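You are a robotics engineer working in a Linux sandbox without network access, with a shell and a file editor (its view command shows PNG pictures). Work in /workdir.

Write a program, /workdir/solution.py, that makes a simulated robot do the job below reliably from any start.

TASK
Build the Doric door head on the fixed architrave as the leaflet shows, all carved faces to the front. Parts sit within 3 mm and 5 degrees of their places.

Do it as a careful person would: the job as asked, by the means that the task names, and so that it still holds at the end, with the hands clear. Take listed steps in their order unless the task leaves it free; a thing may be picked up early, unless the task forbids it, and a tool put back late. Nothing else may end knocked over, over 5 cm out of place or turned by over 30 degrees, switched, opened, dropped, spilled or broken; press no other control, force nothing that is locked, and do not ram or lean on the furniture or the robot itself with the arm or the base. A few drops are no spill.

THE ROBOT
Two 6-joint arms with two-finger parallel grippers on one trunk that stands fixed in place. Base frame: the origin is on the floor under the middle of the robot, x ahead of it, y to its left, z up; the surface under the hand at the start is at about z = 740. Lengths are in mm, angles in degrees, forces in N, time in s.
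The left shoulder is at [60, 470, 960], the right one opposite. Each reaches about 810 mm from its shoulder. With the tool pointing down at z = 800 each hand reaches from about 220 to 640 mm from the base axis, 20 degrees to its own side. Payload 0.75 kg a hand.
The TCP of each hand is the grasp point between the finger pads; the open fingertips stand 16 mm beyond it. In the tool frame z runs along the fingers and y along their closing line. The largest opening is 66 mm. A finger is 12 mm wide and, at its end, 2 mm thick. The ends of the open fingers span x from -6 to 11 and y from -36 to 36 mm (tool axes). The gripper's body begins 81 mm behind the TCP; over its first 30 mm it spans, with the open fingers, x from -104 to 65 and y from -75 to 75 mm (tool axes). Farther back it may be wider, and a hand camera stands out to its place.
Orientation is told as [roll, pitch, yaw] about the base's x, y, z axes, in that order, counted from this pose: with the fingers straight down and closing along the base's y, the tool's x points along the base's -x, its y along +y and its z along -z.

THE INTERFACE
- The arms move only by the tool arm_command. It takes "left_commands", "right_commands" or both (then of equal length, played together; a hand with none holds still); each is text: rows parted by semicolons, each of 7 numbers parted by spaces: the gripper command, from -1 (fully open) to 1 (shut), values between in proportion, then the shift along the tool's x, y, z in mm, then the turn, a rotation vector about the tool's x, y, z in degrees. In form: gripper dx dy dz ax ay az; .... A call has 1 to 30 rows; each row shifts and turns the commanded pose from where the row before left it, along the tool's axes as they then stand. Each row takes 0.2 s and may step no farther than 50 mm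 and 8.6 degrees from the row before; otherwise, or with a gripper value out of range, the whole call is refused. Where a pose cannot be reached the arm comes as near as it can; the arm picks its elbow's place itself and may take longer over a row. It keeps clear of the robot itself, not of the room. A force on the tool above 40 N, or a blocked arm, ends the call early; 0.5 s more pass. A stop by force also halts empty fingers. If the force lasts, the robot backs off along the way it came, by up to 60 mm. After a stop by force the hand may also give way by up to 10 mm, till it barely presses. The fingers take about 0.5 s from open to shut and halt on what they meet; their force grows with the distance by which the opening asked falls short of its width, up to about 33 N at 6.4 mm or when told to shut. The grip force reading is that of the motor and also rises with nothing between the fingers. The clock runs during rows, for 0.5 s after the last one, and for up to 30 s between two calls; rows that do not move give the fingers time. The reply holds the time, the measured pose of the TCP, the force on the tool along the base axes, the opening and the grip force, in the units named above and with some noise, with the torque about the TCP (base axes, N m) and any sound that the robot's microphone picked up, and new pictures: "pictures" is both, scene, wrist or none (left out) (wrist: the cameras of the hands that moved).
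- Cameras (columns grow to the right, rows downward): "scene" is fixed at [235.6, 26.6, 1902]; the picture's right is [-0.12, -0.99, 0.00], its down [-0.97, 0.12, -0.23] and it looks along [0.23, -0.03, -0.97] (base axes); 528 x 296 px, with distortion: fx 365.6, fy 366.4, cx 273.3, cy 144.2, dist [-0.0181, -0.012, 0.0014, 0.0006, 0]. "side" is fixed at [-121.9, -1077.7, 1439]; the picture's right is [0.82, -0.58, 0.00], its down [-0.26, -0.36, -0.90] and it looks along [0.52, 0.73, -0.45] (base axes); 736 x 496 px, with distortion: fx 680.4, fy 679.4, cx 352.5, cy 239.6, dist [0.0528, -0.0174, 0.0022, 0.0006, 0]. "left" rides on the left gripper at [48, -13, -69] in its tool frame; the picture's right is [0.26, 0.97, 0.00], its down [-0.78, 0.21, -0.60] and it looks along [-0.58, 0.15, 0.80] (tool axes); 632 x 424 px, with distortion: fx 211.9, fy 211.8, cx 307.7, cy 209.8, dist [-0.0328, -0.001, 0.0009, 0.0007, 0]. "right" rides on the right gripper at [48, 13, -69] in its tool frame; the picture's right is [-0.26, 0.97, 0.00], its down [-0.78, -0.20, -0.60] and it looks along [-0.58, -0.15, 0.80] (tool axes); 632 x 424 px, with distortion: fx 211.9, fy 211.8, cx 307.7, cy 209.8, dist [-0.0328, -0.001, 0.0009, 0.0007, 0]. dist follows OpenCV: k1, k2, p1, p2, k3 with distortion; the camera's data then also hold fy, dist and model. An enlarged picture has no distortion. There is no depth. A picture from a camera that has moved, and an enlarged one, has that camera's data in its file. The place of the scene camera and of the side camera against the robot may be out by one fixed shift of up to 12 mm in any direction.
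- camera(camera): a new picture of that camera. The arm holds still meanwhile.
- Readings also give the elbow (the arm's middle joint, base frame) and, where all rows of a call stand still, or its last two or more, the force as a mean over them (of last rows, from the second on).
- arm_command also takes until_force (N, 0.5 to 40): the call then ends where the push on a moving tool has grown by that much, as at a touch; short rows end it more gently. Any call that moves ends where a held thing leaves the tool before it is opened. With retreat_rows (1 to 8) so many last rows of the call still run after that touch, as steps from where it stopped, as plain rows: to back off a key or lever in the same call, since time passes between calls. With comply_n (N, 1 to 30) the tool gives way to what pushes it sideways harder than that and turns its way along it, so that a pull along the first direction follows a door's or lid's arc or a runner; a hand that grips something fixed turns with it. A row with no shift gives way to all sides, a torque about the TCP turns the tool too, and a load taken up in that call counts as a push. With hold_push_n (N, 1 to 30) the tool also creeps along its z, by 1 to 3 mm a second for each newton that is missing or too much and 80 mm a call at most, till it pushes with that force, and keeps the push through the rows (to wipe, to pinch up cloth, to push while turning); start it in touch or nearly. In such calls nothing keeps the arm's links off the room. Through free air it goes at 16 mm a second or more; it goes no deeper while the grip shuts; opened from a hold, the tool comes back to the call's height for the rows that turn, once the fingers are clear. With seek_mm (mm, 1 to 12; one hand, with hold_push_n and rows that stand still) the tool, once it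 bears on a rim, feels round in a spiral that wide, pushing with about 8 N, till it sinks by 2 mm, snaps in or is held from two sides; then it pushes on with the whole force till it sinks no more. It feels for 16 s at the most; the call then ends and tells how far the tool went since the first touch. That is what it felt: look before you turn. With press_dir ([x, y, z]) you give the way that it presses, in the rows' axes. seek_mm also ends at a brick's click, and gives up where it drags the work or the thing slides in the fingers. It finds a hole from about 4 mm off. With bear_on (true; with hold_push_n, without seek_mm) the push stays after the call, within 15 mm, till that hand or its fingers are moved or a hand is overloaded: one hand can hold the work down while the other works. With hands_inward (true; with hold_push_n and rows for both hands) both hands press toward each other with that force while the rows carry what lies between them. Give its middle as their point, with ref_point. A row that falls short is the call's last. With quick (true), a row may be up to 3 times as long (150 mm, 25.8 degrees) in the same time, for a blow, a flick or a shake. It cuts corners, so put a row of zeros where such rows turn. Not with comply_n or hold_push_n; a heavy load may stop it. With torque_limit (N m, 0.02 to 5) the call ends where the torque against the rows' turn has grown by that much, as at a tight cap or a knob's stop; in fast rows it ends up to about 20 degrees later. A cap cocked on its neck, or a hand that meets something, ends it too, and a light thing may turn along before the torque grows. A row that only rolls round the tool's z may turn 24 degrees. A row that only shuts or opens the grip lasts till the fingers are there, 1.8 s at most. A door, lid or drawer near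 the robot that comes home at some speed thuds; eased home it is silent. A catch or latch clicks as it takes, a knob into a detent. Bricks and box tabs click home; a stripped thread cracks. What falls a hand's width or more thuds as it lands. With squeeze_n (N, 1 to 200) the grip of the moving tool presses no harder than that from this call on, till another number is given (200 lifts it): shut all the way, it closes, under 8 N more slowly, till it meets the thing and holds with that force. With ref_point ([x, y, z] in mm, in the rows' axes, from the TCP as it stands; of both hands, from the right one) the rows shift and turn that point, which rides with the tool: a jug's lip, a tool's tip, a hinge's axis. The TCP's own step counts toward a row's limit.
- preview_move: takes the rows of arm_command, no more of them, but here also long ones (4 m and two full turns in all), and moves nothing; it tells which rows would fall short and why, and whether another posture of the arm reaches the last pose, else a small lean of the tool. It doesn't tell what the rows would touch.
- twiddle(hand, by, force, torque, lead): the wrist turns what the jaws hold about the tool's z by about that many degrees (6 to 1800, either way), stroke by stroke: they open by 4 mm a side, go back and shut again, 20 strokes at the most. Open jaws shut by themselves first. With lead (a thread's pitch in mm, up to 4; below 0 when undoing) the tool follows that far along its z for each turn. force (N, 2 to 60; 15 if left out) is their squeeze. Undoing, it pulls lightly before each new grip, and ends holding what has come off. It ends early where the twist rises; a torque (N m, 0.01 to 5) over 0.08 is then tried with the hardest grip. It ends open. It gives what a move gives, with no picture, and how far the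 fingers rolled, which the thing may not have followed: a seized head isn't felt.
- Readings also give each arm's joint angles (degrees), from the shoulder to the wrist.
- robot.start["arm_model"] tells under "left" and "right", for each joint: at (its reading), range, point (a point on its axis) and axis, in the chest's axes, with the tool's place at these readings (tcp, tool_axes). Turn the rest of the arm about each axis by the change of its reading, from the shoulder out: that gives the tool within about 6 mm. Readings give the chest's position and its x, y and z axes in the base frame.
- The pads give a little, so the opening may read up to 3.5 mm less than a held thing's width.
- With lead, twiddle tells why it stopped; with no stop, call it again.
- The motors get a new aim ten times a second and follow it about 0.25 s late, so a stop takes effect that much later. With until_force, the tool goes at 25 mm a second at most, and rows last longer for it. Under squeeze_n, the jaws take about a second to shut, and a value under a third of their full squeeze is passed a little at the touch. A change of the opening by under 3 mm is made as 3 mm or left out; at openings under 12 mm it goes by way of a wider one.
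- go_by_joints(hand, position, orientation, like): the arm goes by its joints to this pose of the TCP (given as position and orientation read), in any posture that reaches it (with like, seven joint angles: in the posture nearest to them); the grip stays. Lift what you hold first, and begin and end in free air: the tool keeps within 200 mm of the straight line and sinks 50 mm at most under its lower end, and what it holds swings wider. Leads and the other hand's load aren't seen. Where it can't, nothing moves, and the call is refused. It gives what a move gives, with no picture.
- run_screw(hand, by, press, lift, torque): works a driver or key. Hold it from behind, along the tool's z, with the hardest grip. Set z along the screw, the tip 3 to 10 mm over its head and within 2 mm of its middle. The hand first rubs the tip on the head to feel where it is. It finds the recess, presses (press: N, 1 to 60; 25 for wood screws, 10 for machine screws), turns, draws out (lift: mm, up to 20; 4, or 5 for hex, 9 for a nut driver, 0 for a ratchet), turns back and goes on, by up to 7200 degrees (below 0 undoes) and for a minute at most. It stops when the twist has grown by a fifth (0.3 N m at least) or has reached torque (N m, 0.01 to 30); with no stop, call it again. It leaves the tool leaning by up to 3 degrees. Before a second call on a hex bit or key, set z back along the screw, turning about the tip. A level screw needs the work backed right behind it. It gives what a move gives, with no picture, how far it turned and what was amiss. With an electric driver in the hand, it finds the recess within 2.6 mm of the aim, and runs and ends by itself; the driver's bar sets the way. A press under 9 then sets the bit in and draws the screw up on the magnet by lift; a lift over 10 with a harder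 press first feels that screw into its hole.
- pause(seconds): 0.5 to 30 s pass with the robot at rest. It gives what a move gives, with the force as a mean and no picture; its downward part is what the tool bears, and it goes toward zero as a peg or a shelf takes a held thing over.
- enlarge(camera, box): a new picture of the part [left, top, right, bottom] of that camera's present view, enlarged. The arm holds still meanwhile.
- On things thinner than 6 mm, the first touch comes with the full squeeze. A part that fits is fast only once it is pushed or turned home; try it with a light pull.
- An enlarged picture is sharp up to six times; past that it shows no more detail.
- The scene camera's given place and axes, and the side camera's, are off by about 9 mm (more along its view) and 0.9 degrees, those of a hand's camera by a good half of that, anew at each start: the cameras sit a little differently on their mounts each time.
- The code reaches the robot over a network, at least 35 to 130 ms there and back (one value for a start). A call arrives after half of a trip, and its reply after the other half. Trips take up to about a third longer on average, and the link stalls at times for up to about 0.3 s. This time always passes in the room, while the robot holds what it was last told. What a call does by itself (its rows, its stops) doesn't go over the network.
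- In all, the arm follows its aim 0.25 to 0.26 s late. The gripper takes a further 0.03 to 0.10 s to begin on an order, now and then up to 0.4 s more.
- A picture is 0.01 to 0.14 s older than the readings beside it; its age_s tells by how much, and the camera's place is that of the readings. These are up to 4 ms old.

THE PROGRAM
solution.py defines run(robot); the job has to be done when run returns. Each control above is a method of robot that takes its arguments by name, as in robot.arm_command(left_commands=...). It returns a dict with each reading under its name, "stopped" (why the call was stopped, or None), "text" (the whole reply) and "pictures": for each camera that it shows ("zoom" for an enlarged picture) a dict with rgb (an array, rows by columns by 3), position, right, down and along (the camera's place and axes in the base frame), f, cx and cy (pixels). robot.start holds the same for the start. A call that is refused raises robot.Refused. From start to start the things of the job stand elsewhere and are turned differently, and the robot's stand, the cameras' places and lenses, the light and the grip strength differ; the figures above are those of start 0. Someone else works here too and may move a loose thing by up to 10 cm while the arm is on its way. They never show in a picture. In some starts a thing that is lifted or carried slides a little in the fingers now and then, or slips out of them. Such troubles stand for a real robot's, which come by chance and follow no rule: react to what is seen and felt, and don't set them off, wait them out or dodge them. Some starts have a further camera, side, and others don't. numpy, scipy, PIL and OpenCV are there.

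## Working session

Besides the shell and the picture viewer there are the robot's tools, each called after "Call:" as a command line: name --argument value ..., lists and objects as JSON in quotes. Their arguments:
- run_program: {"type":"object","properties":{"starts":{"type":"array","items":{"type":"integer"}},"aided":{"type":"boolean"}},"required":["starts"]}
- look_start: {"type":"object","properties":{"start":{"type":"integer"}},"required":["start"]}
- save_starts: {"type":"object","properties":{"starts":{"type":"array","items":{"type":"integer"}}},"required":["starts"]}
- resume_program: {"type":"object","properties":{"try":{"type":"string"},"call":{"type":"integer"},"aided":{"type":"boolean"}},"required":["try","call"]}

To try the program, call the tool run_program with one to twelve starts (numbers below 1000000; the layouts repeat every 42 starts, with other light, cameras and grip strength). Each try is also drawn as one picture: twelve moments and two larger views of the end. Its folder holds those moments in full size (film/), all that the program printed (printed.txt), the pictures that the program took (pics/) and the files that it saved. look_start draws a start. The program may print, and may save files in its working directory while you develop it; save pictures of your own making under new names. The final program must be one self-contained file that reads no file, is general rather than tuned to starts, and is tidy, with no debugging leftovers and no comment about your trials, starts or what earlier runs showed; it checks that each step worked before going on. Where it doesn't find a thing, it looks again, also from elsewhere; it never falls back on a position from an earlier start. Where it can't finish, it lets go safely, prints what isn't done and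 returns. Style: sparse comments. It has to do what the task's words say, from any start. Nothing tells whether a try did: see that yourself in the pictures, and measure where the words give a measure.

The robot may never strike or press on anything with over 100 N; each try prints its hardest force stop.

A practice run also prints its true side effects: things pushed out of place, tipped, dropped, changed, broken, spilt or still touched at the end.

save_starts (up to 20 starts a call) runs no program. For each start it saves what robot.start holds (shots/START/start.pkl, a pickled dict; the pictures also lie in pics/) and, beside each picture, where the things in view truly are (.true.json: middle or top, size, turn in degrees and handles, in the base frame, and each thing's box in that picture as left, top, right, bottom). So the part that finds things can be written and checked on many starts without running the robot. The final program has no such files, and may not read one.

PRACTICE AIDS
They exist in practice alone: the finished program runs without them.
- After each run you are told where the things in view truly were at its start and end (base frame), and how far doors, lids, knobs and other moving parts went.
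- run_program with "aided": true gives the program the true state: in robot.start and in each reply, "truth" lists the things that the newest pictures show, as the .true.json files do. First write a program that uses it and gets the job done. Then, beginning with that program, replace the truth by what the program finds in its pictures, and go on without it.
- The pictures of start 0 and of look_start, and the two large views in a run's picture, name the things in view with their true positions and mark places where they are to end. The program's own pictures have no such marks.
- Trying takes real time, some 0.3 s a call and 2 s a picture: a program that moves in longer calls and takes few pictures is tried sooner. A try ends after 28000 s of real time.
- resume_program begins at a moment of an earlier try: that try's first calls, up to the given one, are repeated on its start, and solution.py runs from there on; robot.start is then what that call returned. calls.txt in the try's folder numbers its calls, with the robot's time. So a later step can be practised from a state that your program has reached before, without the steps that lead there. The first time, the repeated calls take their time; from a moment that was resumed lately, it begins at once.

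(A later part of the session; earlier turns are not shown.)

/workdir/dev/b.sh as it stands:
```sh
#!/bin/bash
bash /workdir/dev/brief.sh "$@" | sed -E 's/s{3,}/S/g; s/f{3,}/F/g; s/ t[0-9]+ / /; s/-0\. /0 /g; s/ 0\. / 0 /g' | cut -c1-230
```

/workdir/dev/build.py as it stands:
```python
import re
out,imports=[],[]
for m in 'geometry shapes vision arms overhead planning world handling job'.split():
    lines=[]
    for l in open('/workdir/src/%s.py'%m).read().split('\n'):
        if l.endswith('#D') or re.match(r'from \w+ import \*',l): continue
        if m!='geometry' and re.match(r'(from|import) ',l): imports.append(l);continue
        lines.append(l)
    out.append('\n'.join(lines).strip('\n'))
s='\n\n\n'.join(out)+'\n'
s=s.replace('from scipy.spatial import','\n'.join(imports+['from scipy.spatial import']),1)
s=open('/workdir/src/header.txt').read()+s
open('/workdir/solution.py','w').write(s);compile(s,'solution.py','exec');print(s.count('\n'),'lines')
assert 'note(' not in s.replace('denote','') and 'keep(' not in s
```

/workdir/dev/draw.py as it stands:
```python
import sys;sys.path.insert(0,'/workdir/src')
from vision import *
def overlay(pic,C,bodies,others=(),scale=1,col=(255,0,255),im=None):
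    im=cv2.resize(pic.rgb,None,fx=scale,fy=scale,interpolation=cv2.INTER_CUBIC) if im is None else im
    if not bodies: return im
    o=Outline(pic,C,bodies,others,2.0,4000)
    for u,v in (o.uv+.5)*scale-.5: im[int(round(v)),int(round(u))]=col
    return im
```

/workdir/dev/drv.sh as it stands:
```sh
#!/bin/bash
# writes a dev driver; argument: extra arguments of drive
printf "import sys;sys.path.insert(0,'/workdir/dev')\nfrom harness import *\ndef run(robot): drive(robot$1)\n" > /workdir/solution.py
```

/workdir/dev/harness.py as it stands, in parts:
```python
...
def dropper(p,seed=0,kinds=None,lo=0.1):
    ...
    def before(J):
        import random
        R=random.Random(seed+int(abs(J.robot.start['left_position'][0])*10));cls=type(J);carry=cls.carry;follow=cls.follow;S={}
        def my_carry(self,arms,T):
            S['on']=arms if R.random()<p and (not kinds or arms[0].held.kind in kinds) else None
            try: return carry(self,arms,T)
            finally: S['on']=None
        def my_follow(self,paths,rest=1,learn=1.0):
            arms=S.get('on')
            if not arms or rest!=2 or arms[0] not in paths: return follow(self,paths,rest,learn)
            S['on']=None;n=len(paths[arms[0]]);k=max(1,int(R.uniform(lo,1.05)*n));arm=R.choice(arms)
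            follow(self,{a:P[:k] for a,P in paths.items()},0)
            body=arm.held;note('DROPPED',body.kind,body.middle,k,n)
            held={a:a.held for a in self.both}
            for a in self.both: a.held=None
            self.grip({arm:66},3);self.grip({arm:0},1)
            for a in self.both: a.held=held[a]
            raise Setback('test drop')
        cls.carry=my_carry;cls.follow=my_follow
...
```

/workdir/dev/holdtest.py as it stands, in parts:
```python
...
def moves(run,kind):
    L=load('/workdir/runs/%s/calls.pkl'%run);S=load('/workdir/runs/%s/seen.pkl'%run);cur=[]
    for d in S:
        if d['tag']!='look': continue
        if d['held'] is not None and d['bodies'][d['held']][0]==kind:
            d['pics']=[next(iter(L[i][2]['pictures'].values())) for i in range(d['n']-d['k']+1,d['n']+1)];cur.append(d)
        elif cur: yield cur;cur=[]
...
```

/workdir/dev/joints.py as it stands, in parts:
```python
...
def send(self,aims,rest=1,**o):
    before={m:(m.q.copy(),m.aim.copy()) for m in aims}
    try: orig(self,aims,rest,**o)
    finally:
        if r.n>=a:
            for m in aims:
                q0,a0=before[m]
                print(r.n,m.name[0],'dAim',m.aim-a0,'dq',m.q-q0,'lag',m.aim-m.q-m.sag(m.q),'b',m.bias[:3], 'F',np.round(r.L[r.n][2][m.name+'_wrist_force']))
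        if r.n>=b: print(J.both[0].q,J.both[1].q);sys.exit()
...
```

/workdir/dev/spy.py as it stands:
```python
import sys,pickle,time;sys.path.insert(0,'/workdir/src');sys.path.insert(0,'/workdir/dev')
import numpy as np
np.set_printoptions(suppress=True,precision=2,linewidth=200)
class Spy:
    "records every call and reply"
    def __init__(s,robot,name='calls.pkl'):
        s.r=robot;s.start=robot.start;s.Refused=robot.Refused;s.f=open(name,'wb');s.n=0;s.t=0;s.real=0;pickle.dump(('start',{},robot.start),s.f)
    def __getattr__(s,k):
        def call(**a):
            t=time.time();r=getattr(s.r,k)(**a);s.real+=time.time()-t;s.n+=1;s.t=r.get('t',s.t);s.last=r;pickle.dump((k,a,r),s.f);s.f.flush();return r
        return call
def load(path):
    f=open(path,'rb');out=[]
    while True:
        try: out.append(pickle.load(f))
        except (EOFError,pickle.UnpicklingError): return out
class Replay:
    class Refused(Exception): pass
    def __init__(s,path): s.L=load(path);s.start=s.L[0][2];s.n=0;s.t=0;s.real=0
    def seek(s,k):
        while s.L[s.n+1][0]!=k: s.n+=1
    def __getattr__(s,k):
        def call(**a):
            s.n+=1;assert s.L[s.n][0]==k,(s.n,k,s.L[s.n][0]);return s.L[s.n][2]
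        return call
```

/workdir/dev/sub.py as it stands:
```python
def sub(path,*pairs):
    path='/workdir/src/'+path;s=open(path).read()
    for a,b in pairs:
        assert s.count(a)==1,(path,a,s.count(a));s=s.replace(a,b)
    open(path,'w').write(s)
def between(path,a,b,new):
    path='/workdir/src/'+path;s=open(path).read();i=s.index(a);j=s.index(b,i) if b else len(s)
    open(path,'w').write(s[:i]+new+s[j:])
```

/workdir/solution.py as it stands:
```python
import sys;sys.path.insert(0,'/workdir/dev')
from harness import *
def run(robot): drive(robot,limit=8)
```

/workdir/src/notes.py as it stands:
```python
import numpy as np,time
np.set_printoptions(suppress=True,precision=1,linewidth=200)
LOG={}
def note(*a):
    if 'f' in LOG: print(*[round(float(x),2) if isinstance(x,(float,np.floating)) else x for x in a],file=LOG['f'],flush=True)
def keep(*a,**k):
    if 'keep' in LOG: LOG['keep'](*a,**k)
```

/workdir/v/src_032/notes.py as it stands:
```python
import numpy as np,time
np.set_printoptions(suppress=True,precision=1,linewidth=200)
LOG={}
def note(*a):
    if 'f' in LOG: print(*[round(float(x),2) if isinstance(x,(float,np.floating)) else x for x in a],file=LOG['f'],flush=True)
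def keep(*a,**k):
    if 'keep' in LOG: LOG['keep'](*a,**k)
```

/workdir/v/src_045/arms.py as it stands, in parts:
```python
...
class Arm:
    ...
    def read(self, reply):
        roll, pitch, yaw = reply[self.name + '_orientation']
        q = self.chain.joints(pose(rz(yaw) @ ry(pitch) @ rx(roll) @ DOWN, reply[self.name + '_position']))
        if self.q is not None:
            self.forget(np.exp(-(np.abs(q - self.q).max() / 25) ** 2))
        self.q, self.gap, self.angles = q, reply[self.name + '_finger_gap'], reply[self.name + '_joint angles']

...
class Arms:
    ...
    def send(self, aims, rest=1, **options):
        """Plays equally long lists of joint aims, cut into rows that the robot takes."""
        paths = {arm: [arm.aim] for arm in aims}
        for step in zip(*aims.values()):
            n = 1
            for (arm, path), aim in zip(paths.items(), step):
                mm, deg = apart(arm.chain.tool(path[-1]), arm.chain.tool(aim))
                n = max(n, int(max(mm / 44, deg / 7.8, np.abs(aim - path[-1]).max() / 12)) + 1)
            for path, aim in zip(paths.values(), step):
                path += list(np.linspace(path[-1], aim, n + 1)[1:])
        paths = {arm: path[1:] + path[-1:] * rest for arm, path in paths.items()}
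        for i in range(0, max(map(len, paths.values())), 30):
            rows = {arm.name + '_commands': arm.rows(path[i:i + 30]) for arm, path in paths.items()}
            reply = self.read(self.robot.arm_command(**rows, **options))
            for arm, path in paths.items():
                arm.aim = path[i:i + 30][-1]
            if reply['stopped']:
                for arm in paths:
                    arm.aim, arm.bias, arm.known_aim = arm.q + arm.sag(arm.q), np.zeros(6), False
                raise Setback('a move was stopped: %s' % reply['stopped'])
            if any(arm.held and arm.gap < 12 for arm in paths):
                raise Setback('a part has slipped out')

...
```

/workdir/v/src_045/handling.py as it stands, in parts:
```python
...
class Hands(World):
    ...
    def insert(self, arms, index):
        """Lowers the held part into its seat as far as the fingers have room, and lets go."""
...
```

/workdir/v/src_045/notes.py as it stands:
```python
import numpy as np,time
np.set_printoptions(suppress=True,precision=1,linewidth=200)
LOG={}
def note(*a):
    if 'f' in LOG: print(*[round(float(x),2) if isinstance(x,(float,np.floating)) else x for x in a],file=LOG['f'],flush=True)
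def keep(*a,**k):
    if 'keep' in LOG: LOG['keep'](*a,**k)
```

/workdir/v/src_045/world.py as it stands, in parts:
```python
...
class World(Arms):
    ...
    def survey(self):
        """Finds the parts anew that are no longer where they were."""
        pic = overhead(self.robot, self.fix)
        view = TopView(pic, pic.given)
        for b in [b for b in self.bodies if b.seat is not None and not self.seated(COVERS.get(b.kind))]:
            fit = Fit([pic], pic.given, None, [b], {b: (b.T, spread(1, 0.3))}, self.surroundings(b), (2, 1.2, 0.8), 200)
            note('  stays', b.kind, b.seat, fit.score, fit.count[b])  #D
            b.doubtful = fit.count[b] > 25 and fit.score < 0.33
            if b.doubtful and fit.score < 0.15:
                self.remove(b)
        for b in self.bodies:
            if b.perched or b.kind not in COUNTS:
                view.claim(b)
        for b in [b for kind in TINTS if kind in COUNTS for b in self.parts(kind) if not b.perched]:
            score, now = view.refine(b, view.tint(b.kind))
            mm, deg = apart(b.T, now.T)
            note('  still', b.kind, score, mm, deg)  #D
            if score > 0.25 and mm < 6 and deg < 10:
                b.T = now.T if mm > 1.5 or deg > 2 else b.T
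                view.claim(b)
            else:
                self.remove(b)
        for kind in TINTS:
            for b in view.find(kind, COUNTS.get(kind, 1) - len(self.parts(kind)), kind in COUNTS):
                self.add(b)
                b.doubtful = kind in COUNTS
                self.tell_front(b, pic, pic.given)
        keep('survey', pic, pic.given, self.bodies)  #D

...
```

```bash
cd /workdir; python - <<'EOF'
import sys;sys.path.insert(0,'/workdir/dev')
from sub import *
sub('world.py',("if score > 0.25 and mm < 6 and deg < 10:","if score > (0.4 if b.kind in ('band', 'corona') else 0.25) and mm < 6 and deg < 10:"))
EOF
for r in 42 45 47 48 50 51; do echo == $r; bash dev/b.sh 048_start$r | grep -B1 -A2 "SETBACK" | sed -E 's/\[[a-z][0-9] [^]]*\]/M/g; s/in row ([0-9]+) \((left|right) hand\): the held thing left the tool.*one/row\1 \2 OUT/' | cut -c1-130; done
```

```text
== 42
592 dentil r39/28 INS4/0 SFdd M M M
     !! SETBACK 624 the dentil is not seen in its seat
639 M
642 t959
== 45
48 triglyph r223/40
     !! SETBACK 51 the triglyph is not where it was
     found triglyph 0.45 [ 378.2 -278.8  779. ] [ -0.1   0  -82.2]
     found dentil 0.24 [ 566.  -266.2  751.5] [   0   0 -120.]
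--
361 band l12/42,r187/42
     !! SETBACK 372 row6 right OUT PUT
     found dentil 0.25 [ 566.1 -266.5  751.5] [   0    0  -119.8]
404 t672
--
705 corona l14/58,r183/58
     !! SETBACK 716 row6 left OUT PUT
748 corona l4/58,r191/58 INS0/0 SFdd M M
792 crown l172/57 PUT
== 47
559 dentil l41/28 INS2/0 SFddrdrdr M M M
     !! SETBACK 596 the dentil is not seated
611 M
620 M M M M M [d4 0.35 0.34|1. 0.2 0.1 
== 48
107 triglyph r216/40 PUT
     !! SETBACK 115 row6 right OUT
     found triglyph 0.5 [ 481.2 -323.4  760. ] [ 74.9 -59.7 -59.7]
136 t228
138 triglyph r217/40 PUT
     !! SETBACK 146 row6 right OUT
     found triglyph 0.48 [ 523.3 -461.2  779. ] [ 0    0  -77.4]
166 t274
== 50
152 triglyph r289/40
     !! SETBACK 156 the triglyph is not where it was
     found triglyph 0.43 [ 329.2 -437.6  779. ] [ 0    0  -64.6]
175 t294
177 triglyph r1/52 PUT
     !! SETBACK 185 row5 right OUT
     found triglyph 0.56 [ 287.2 -370.8  766. ] [-58.4 -75.6 -58.3]
207 t335
== 51
350 band l12/42,r185/42
     !! SETBACK 359 row7 left OUT PUT
389 band l16/42,r193/42 INS0/0 SFd M M
433 dentil r33/28 INS6/0 SFd M
--
682 corona l16/58,r183/58
     !! SETBACK 691 row7 right OUT PUT
721 corona l8/58,r191/58 INS0/0 SFdd M M
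761 crown l166/57 PUT
783 crown l16/57,r183/57
     !! SETBACK 793 row5 left OUT PUT
823 crown l8/57,r191/57 INS0/0 SFd M M
     !! DONE {'triglyph': 0, 'panel': 0, 'band': 0, 'dentil': 0, 'corona': 0, 'crown': 0}
```

```bash
cd /workdir; cat > /tmp/two.py <<'EOF'
import sys;sys.path.insert(0,'/workdir/dev')
from harness import *
run=sys.argv[1];L=load('/workdir/runs/%s/calls.pkl'%run)
for a,b in eval(sys.argv[2]):
    for i in range(a,b+1):
        k,arg,r=L[i]
        if k!='arm_command': continue
        s=''
        for h in('left','right'):
            s+=' | %s F%s M%s g%.1f/%.0f'%(np.round(r[h+'_position']).astype(int),np.round(r[h+'_wrist_force']).astype(int),np.round(r[h+'_moment'],1),r[h+'_finger_gap'],r[h+'_gripper_force'])
        print(i,len(list(arg.values())[0].split(';')),s.replace('  ',' '),(r['stopped'] or '')[:30])
    print()
EOF
python /tmp/two.py 048_start51 "[(355,360),(395,402),(687,692),(727,734),(789,794)]"
```

```text
356 8  | [317 166 772] F[-2 3 4] M[-0.1 0.1 -0.1] g53.6/0 | [ 313 -208 775] F[-2 -2 4] M[0. 0.2 0.2] g54.2/0 
357 2  | [317 166 772] F[-2 2 3] M[-0.1 0.1 -0.2] g53.6/0 | [ 312 -209 773] F[0 1 1] M[0.1 0.2 0. ] g54.2/0 
358 3  | [317 166 772] F[-4 4 3] M[-0.2 0.1 0. ] g41.8/32 | [ 312 -209 773] F[0 2 3] M[ 0.2 -0.3 -0.1] g41.6/33 
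359 7  | [317 166 819] F[1 0 0] M[ 0. -0.1 0. ] g0.0/26 | [ 311 -212 818] F[-2 -1 -1] M[-0. -0.3 -0.2] g41.5/33 stopped in row 7 (left hand): 
360 3  | [317 165 820] F[ 1 -1 0] M[ 0. -0. -0.] g8.0/0 | [ 311 -212 818] F[-2 0 -1] M[-0. -0.2 -0.2] g41.5/33 

395 7  | [325 167 774] F[-1 2 3] M[ 0.1 0.2 -0.1] g53.5/0 | [ 327 -204 777] F[ 0 -2 3] M[0.2 0.1 0.2] g53.5/0 
396 2  | [325 167 774] F[-1 1 3] M[ 0.1 0.1 -0.1] g53.5/0 | [ 324 -205 775] F[-4 -1 3] M[0.2 0.1 0. ] g53.5/0 
397 3  | [326 167 774] F[-2 3 5] M[ 0.  0.3 -0.2] g41.6/33 | [ 325 -205 774] F[-2 -2 6] M[-0.3 0.1 0.2] g41.6/33 
398 7  | [327 165 821] F[ 4 -3 -7] M[ 0.3 0.1 -0.1] g41.6/33 | [ 326 -207 819] F[ 4 2 -6] M[ 0. -0.2 -0.2] g41.6/33 
401 30  | [567 160 929] F[0 0 0] M[0.3 0.2 0. ] g41.6/33 | [ 568 -212 924] F[ 0 -1 2] M[-0. -0.  0.1] g41.6/33 

688 3  | [342 170 783] F[-4 3 4] M[ 0.1 0.1 -0.1] g66.0/0 | [ 344 -219 785] F[2 0 3] M[-0.1 0.2 0.1] g65.9/0 
689 4  | [342 168 761] F[ 1 -1 4] M[ 0.1 0.2 -0.1] g66.0/0 | [ 344 -220 762] F[1 0 3] M[-0.  0.2 0.1] g65.9/0 
690 3  | [342 168 761] F[-1 0 4] M[-0.2 -0.2 0.1] g57.8/33 | [ 344 -220 762] F[2 1 6] M[0.1 0.5 0.3] g57.8/33 
691 7  | [342 169 806] F[0 0 0] M[ 0.2 -0.1 -0. ] g57.8/33 | [ 345 -218 809] F[1 0 2] M[-0.1 0.2 0.1] g0.0/24 stopped in row 7 (right hand):
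692 3  | [342 169 806] F[ 1 0 -1] M[ 0.1 -0.1 0. ] g57.8/33 | [ 345 -217 809] F[ 2 2 -1] M[-0.  0.1 0.1] g8.0/0 

727 3  | [374 178 782] F[-3 2 4] M[-0.1 0.1 -0.1] g66.0/0 | [ 372 -216 784] F[-2 -2 2] M[0.1 0.1 0.2] g66.0/0 
728 4  | [375 177 763] F[-3 3 3] M[-0.  0. -0.1] g66.0/0 | [ 371 -215 762] F[-3 -2 3] M[0.2 0.1 0.2] g66.0/0 
729 3  | [376 177 762] F[-6 4 5] M[-0.1 -0.2 0.2] g57.8/33 | [ 371 -215 762] F[-8 -3 5] M[ 0. -0.1 -0.1] g57.8/33 
730 7  | [376 178 806] F[ 6 -3 -8] M[ 0.2 -0.2 0.2] g57.8/33 | [ 371 -214 805] F[ 5 2 -6] M[-0. 0. 0.] g57.8/33 
733 19  | [554 175 951] F[-3 1 0] M[0.2 0. 0. ] g57.8/33 | [ 553 -217 946] F[-3 -1 0] M[-0.2 0.2 0.3] g57.8/33 

789 3  | [358 187 789] F[-2 2 3] M[ 0.1 0.1 -0.1] g66.0/0 | [ 360 -230 789] F[-2 -2 3] M[-0.1 0.2 0.1] g66.0/0 
790 2  | [360 185 789] F[0 1 4] M[ 0.1 0.1 -0.2] g66.0/0 | [ 359 -231 789] F[-4 -2 0] M[ 0. -0.2 -0.1] g66.0/0 
791 4  | [360 184 768] F[2 0 2] M[ 0.  0.2 -0.1] g66.0/0 | [ 358 -233 770] F[1 0 4] M[-0.  0.2 0.1] g66.0/0 
792 3  | [360 184 768] F[0 3 5] M[ 0.2 -0.3 0. ] g56.8/33 | [ 358 -233 770] F[-2 -2 7] M[ 0.1 -0.3 -0.1] g57.4/33 
793 7  | [360 181 809] F[ 0 -1 1] M[ 0. -0. -0.1] g0.0/26 | [ 359 -234 810] F[ 1 -1 0] M[-0.2 0.2 0.1] g57.1/32 stopped in row 5 (left hand): 
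794 3  | [360 182 809] F[1 0 0] M[-0.1 -0.  0.1] g8.0/0 | [ 359 -234 810] F[0 0 1] M[-0.1 0.1 0.1] g57.1/32 
```

```bash
cd /workdir && ls && wc -l src/* && cat dev/build.py && cat dev/drv.sh
```

```text
dev
mont.py
ortho.py
pics
runs
shots
solution.py
src
start0
tops
v
      0 src/__pycache__
    196 src/arms.py
    144 src/geometry.py
    364 src/handling.py
      5 src/header.txt
    398 src/job.py
      7 src/notes.py
    158 src/overhead.py
    252 src/planning.py
    215 src/shapes.py
    223 src/vision.py
    299 src/world.py
   2261 totalwc: src/__pycache__: Is a directory
```

```bash
cd /workdir && cat dev/build.py; cat dev/drv.sh; cat src/header.txt; cat src/geometry.py src/shapes.py
```

```text
import re
out,imports=[],[]
for m in 'geometry shapes vision arms overhead planning world handling job'.split():
    lines=[]
    for l in open('/workdir/src/%s.py'%m).read().split('\n'):
        if l.endswith('#D') or re.match(r'from \w+ import \*',l): continue
        if m!='geometry' and re.match(r'(from|import) ',l): imports.append(l);continue
        lines.append(l)
    out.append('\n'.join(lines).strip('\n'))
s='\n\n\n'.join(out)+'\n'
s=s.replace('from scipy.spatial import','\n'.join(imports+['from scipy.spatial import']),1)
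s=open('/workdir/src/header.txt').read()+s
open('/workdir/solution.py','w').write(s);compile(s,'solution.py','exec');print(s.count('\n'),'lines')
assert 'note(' not in s.replace('denote','') and 'keep(' not in s
#!/bin/bash
# writes a dev driver; argument: extra arguments of drive
printf "import sys;sys.path.insert(0,'/workdir/dev')\nfrom harness import *\ndef run(robot): drive(robot$1)\n" > /workdir/solution.py
"""Builds the Doric door head.

The parts are found in the scene camera's pictures. Each hand's camera is fitted to models of the parts, which
calibrates that arm, measures how a part sits in the fingers, steers it into its seat and checks it there.
"""
from collections import Counter
from itertools import product

import cv2
import numpy as np
from scipy.spatial import ConvexHull, cKDTree

RAD = np.pi / 180
DOWN = np.diag([-1.0, 1.0, -1.0])
UP = np.array([0.0, 0.0, 1.0])
TABLE_Z = 740.0


# ---------------------------------------------------------------- poses (4 x 4, mm and degrees)

def vec(*a):
    return np.array(a, float)


def norm(v, axis=-1):
    return np.linalg.norm(v, axis=axis)


def unit(v):
    return v / norm(v)[..., None]


def rot(v):
    return cv2.Rodrigues(np.asarray(v, float) * RAD)[0]


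def rotvec(R):
    v = vec(R[2, 1] - R[1, 2], R[0, 2] - R[2, 0], R[1, 0] - R[0, 1]) / 2
    sin, cos = norm(v), (np.trace(R) - 1) / 2
    if cos < -0.999:
        return cv2.Rodrigues(np.ascontiguousarray(R))[0].ravel() / RAD
    return v * np.arctan2(sin, cos) / RAD / max(sin, 1e-12)


def rx(deg):
    return rot((deg, 0, 0))


def ry(deg):
    return rot((0, deg, 0))


def rz(deg):
    return rot((0, 0, deg))


def pose(R=None, p=(0, 0, 0)):
    T = np.eye(4)
    if R is not None:
        T[:3, :3] = R
    T[:3, 3] = p
    return T


def at(x=0.0, y=0.0, z=0.0):
    return pose(None, (x, y, z))


def inv(T):
    return pose(T[:3, :3].T, -T[:3, :3].T @ T[:3, 3])


def apply(T, P):
    if T.ndim > 2:
        return P @ T[:, :3, :3].transpose(0, 2, 1) + T[:, None, :3, 3]
    return P @ T[:3, :3].T + T[:3, 3]


def raised(T, by):
    return at(z=by) @ T


def apart(A, B):
    return norm(A[:3, 3] - B[:3, 3]), norm(rotvec(A[:3, :3].T @ B[:3, :3]))


def blend(A, B, s):
    return pose(A[:3, :3] @ rot(s * rotvec(A[:3, :3].T @ B[:3, :3])), (1 - s) * A[:3, 3] + s * B[:3, 3])


def nudge(T, d, about):
    """T shifted by d[:3] and turned by d[3:] about a point."""
    R = rot(d[3:])
    return pose(R @ T[:3, :3], about + R @ (T[:3, 3] - about) + d[:3])


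def offset(T, T0, about):
    """The nudge that takes T0 to T."""
    D = T @ inv(T0)
    return np.r_[apply(D, about) - about, rotvec(D[:3, :3])]


def spread(mm, deg):
    return np.diag(np.r_[np.broadcast_to(mm, 3), np.broadcast_to(deg, 3)] ** 2.0)


class Chain:
    """An arm's joints: azimuth, shoulder, elbow, forearm roll, wrist pitch, wrist roll."""
    UPPER, FORE, HAND, CRANK = 305.94, 300.0, 199.7, 11.31
    LOW = vec(-115, -90, 24, -150, 14, -165)
    HIGH = vec(115, 66, 160, 150, 118, 165)
    FLANGE = np.array([[0, 0, 1.0], [0, 1, 0], [-1, 0, 0]])

    def __init__(self, shoulder):
        self.shoulder = shoulder

    def frames(self, q):
        R1 = rz(q[0])
        elbow = self.shoulder + R1 @ ry(q[1] + self.CRANK)[:, 2] * self.UPPER
        R3 = R1 @ ry(q[1] + q[2] - 90)
        wrist = elbow + R3[:, 0] * self.FORE
        R4 = R3 @ rx(q[3])
        R5 = R4 @ ry(q[4])
        T = pose(R5 @ rx(q[5]) @ self.FLANGE, wrist + R5[:, 0] * self.HAND)
        axes = np.array([UP, R1[:, 1], R1[:, 1], R3[:, 0], R4[:, 1], R5[:, 0]])
        return T, np.array([self.shoulder, self.shoulder, elbow, wrist, wrist, wrist]), axes

    def tool(self, q):
        return self.frames(q)[0]

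    def jacobian(self, q, about):
        _, points, axes = self.frames(q)
        return np.vstack([np.cross(axes, about - points).T * RAD, axes.T])

    def joints(self, T):
        """The angles for one tool pose or for an array of them; out of reach, the arm is straight."""
        x, y, z = np.moveaxis(T[..., :3, 3] - T[..., :3, 2] * self.HAND - self.shoulder, -1, 0)
        azimuth = np.arctan2(y, x)
        bend = np.arccos(np.clip((x * x + y * y + z * z - self.UPPER ** 2 - self.FORE ** 2) / (2 * self.UPPER * self.FORE), -1, 1))
        lean = np.arctan2(np.hypot(x, y), z) - np.arctan2(self.FORE * np.sin(bend), self.UPPER + self.FORE * np.cos(bend))
        out = np.stack([np.cos(azimuth), np.sin(azimuth), 0 * x], -1)
        along = out * np.sin(lean + bend)[..., None] + UP * np.cos(lean + bend)[..., None]
        across = np.cross(UP, out)
        M = np.stack([along, across, np.cross(along, across)], -2) @ T[..., :3, :3] @ self.FLANGE.T
        return np.stack([azimuth, lean - self.CRANK * RAD, bend + self.CRANK * RAD, np.arctan2(M[..., 1, 0], -M[..., 2, 0]),
                         np.arccos(np.clip(M[..., 0, 0], -1, 1)), np.arctan2(M[..., 0, 1], M[..., 0, 2])], -1) / RAD

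    def allows(self, q, slack=0.0):
        return ((q > self.LOW - slack) & (q < self.HIGH + slack)).all(-1)
from geometry import *


# ---------------------------------------------------------------- part models (x across, front towards -y, z up)

TABLE, CREAM, TAN, BRICK, WALNUT, PAPER, ROBOT, UNKNOWN = range(8)
REDNESS = vec(0.0, 0.18, 0.28, 0.5, 0.41, 0.15, 0.0, 0.0)


def inset(poly, by):
    d = unit(np.roll(poly, -1, 0) - poly)
    n = np.c_[-d[:, 1], d[:, 0]]
    n *= np.sign((n * (poly.mean(0) - poly)).sum())
    m = np.roll(n, 1, 0)
    return poly + by * (n + m) / (1 + (n * m).sum(1))[:, None]


def prism(poly, z0, z1, top=0.0, foot=0.0):
    poly = np.array(poly, float)
    rings = [(poly, z0 + foot), (poly, z1 - top)] + [(inset(poly, c), z) for c, z in ((foot, z0), (top, z1)) if c]
    return np.vstack([np.c_[ring, np.full(len(ring), z)] for ring, z in rings])


def box(x0, x1, y0, y1, z0, z1, top=0.0, foot=0.0):
    return prism([(x0, y0), (x1, y0), (x1, y1), (x0, y1)], z0, z1, top, foot)


def block(x0, x1, y0, y1, z0, z1, bevel=0.8):
    middle, half = vec(x0 + x1, y0 + y1, z0 + z1) / 2, vec(x1 - x0, y1 - y0, z1 - z0) / 2
    return np.array([middle + signs * (half - bevel + bevel * e) for signs in product((-1, 1), repeat=3) for e in np.eye(3)])


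def circle(x, y, r, n=12):
    a = np.arange(n) * 2 * np.pi / n
    return np.c_[x + r * np.cos(a), y + r * np.sin(a)]


def hull2(points):
    return cv2.convexHull(np.round(points).astype('i4'))


class Shape:
    """A union of convex pieces, with points along its creases."""

    def __init__(self, *groups, edges=True):
        self.pieces = [np.array(v, float) for _, pieces in groups for v in pieces]
        self.stuff = [stuff for stuff, pieces in groups for _ in pieces]
        hulls = [ConvexHull(v) for v in self.pieces]
        self.planes = [h.equations[np.unique(h.equations.round(4), axis=0, return_index=True)[1]].astype('f4')
                       for h in hulls]
        self.corners = np.vstack(self.pieces)
        self.lo, self.hi = self.corners.min(0), self.corners.max(0)
        self.middle = (self.lo + self.hi) / 2
        if edges:
            self.trace(hulls)

    def depth(self, P):
        return np.min([(P @ p[:, :3].T + p[:, 3]).max(-1) for p in self.planes], 0)

    def trace(self, hulls):
        rows = []
        for h in hulls:
            for f, k in product(range(len(h.simplices)), range(3)):
                n1, n2 = h.equations[f, :3], h.equations[h.neighbors[f, k], :3]
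                if h.neighbors[f, k] > f and n1 @ n2 < 0.9999:
                    a, b = h.points[np.delete(h.simplices[f], k)]
                    length = norm(b - a)
                    s = np.arange(int(length / (0.6 if length < 100 else 1.5)) + 1)
                    rows.append(np.c_[a + np.outer((s + 0.5) / len(s), b - a),
                                      np.tile([*unit(b - a), *n1, *n2, length / len(s)], (len(s), 1)),
                                      (s * 0.618034 + 0.37 * len(rows)) % 1])
        e = np.vstack(rows)
        u, v = e[:, 6:9], np.cross(e[:, 3:6], e[:, 6:9])
        solid = sum((self.depth(e[:, :3] + 0.1 * (np.cos(w) * u + np.sin(w) * v)) < 0).astype(int)
                    for w in (np.arange(24) + 0.5) * np.pi / 12)
        # gentle creases and those of a chamfer that faces down show only on the outline
        smooth = ((u * e[:, 9:12]).sum(1) > 0.82) | (np.abs(e[:, [8, 11]] + 0.7) < 0.05).any(1)
        keep = np.where(smooth, solid <= 12, (np.abs(solid - 12) > 2) & (solid < 23))
        self.P, self.tangent, self.face1, self.face2 = np.split(e[keep, :12], 4, 1)
        self.share, self.lot, self.smooth = e[keep, 12], e[keep, 13], smooth[keep]

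    def cast(self, origin, rays, reach, stuff):
        """Shortens `reach` along each ray to its first hit, noting what was hit."""
        with np.errstate(divide='ignore', invalid='ignore'):
            a, b = (self.lo - origin) / rays, (self.hi - origin) / rays
            near, far = np.minimum(a, b).max(1), np.maximum(a, b).min(1)
            some = np.flatnonzero((near <= far) & (far > 0) & (near < reach))
            if not len(some):
                return
            d, best, what = rays[some].astype('f4').T, reach[some], stuff[some]
            for p, m in zip(self.planes, self.stuff):
                slope = p[:, :3] @ d
                t = -(p[:, :3] @ origin + p[:, 3] + 0.02).astype('f4')[:, None] / slope
                near = np.where(slope < 0, t, -1e9).max(0)
                hit = (near < np.where(slope >= 0, t, 1e9).min(0)) & (near > 0) & (near < best)
                best[hit], what[hit] = near[hit], m
            reach[some], stuff[some] = best, what


FRIEZE_Z, FRIEZE_H, BAND_H, SLOT_Z, CORONA_H = 58.0, 66.0, 36.0, 13.0, 17.7
BAND_Y, CORONA_Y, CROWN_Y = -1.3, -12.45, -14.55
TENONS = (-171.0, -57.0, 57.0, 171.0)
SLOTS = tuple(50.0 * (i - 3.5) for i in range(8))


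def tenon(x, z):
    return box(x - 12, x + 12, -6, 6, z, z + 12, 1.5)


def pins(x, y, z):
    return [prism(circle(s * x, y, 4), z, z + 9, 1.5) for s in (-1, 1)]


def architrave():
    regulae = [box(x - 26, x + 26, -23, -20, 48.8, 51.3) for x in TENONS]
    return Shape((TAN, [box(-225, 225, -40.3, 40, 0, 17.5, 0.6)] + [tenon(x, FRIEZE_Z) for x in TENONS]),
                 (CREAM, [box(-199, 199, -20, 20, 17.5, 51.3), box(-204, 204, -25.3, 20, 51.3, FRIEZE_Z, 0.6)] + regulae))


def triglyph():
    h = FRIEZE_H
    bars = [prism([(a, -15.9), (a + 4.1, -20), (b - 4.1, -20), (b, -15.9)], 0, 56)
            for a, b in ((-26, -8.7), (-8.7, 8.7), (8.7, 26))]
    return Shape((BRICK, [box(-26, 26, 4.25, 20, 0, h), box(-19.65, 19.65, -4.25, 4.25, 0, h),
                          box(-26, 26, -15.9, -4.25, 0, h), box(-26, 26, -20, -15.9, 56, h), tenon(0, h)] + bars))


def panel():
    rosette = np.vstack([np.insert(circle(0, 32.5, r, 20), 1, y, 1) for r, y in ((22.4, -11), (19.8, -15.9))])
    tongues = [box(a, b, -3.95, 3.95, 0, 65, 0.8, 0.8) for a, b in ((-36.9, -29), (29, 36.9))]
    return Shape((CREAM, [box(-30.55, 30.55, -11, 17.1, 0, 65, 0.8, 0.8), rosette] + tongues))


def band():
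    pieces = [box(-204.8, 204.8, -11, 21, 0, BAND_H), box(-204.8, 204.8, -21, -11, 0, SLOT_Z)]
    for a, b in zip((None,) + SLOTS, SLOTS + (None,)):
        left = [(-204.8, -11), (-204.8, -21)] if a is None else [(a + 9.05, -11), (a + 5.9, -21)]
        right = [(204.8, -21), (204.8, -11)] if b is None else [(b - 5.9, -21), (b - 9.05, -11)]
        pieces.append(prism(left + right, SLOT_Z, BAND_H))
    return Shape((CREAM, pieces), (TAN, pins(150, 3, BAND_H)))


def dentil():
    tail = prism([(-5.15, -1.5), (5.15, -1.5), (8.55, 9.8), (-8.55, 9.8)], 0, 23, 1.2, 1.2)
    return Shape((WALNUT, [box(-14.1, 14.1, -17.9, 0, 0, 23, 0.8, 0.8), tail]))


def corona():
    return Shape((CREAM, [block(-212.8, 212.8, -29, 29, 0, CORONA_H)]), (TAN, pins(120, -4, CORONA_H)))


def crown():
    rings = [np.array([(x, y, z) for x in (e - 226.5, 226.5 - e) for y in (e - 28.9, 28.9)])
             for z, e in ((0, 14), (4.5, 13.5), (8.5, 10.7), (12, 7), (15.5, 3.3), (19, 0.7), (22, 0), (26, 0))]
    return Shape((BRICK, [np.vstack(rings[:2]), np.vstack(rings[1:3]), np.vstack(rings[2:])]))


def leaflet():
    strips = [[(x, 19.1 * k + t - 95, 31.75 * k) for x in (-210, 210) for k in (i, i + 1) for t in (0, 4)] for i in range(8)]
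    return Shape((PAPER, strips + [box(-210, 210, -95, 95, 0, 3)]))


SHAPES = {make.__name__: make() for make in (architrave, triglyph, panel, band, dentil, corona, crown, leaflet)}

RESTS = [np.eye(3), rx(90), rx(-90), rx(180), ry(90), ry(-90)]


class Body:
    def __init__(self, kind, T=None, shape=None):
        self.kind, self.T, self.shape = kind, T, shape or SHAPES[kind]
        self.seat, self.facing, self.doubtful = None, 0.0, False

    @property
    def middle(self):
        return apply(self.T, self.shape.middle)

    @property
    def perched(self):
        return apply(self.T, self.shape.corners)[:, 2].min() > TABLE_Z + 10

    @property
    def lie(self):
        return max(RESTS, key=lambda R: R[2] @ self.T[2, :3])

    def moved(self, T):
        return Body(self.kind, T, self.shape)


def cast(bodies, origin, rays):
    reach, stuff = np.full(len(rays), 5000.0), np.full(len(rays), UNKNOWN)
    down = rays[:, 2] < -0.05
    t = (TABLE_Z - origin[2]) / rays[down, 2]
    x, y, _ = (origin + rays[down] * t[:, None]).T
    reach[down] = t + 40
    stuff[down] = np.where((x > 200) & (x < 950) & (np.abs(y) < 570), TABLE, UNKNOWN)
    for b in bodies:
        R = b.T[:3, :3]
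        b.shape.cast((origin - b.T[:3, 3]) @ R, rays @ R, reach, stuff)
    return reach, stuff


def finger(s):
    blade = [(x, s * y, z) for x in (-5, 11) for y, z in ((-1, 18), (4, 18))]
    waist = [(x, s * y, -31) for x in (-26, 22) for y in (2, 20)]
    root = [(x, s * y, z) for x in (-30, 31) for y in (4, 29) for z in (-40, -56)]
    slide = box(-20, 22, min(4 * s, 29 * s), max(4 * s, 29 * s), -75, -50)
    return Shape((ROBOT, [blade + waist, waist + root, slide]), edges=False)


FINGERS = {s: finger(s) for s in (-1, 1)}


def fingers(tool, opening):
    return [Body('finger', tool @ at(y=s * opening / 2), shape) for s, shape in FINGERS.items()]
Body.__getstate__ = lambda b: {k: v for k, v in b.__dict__.items() if k != 'shape'}  #D
```

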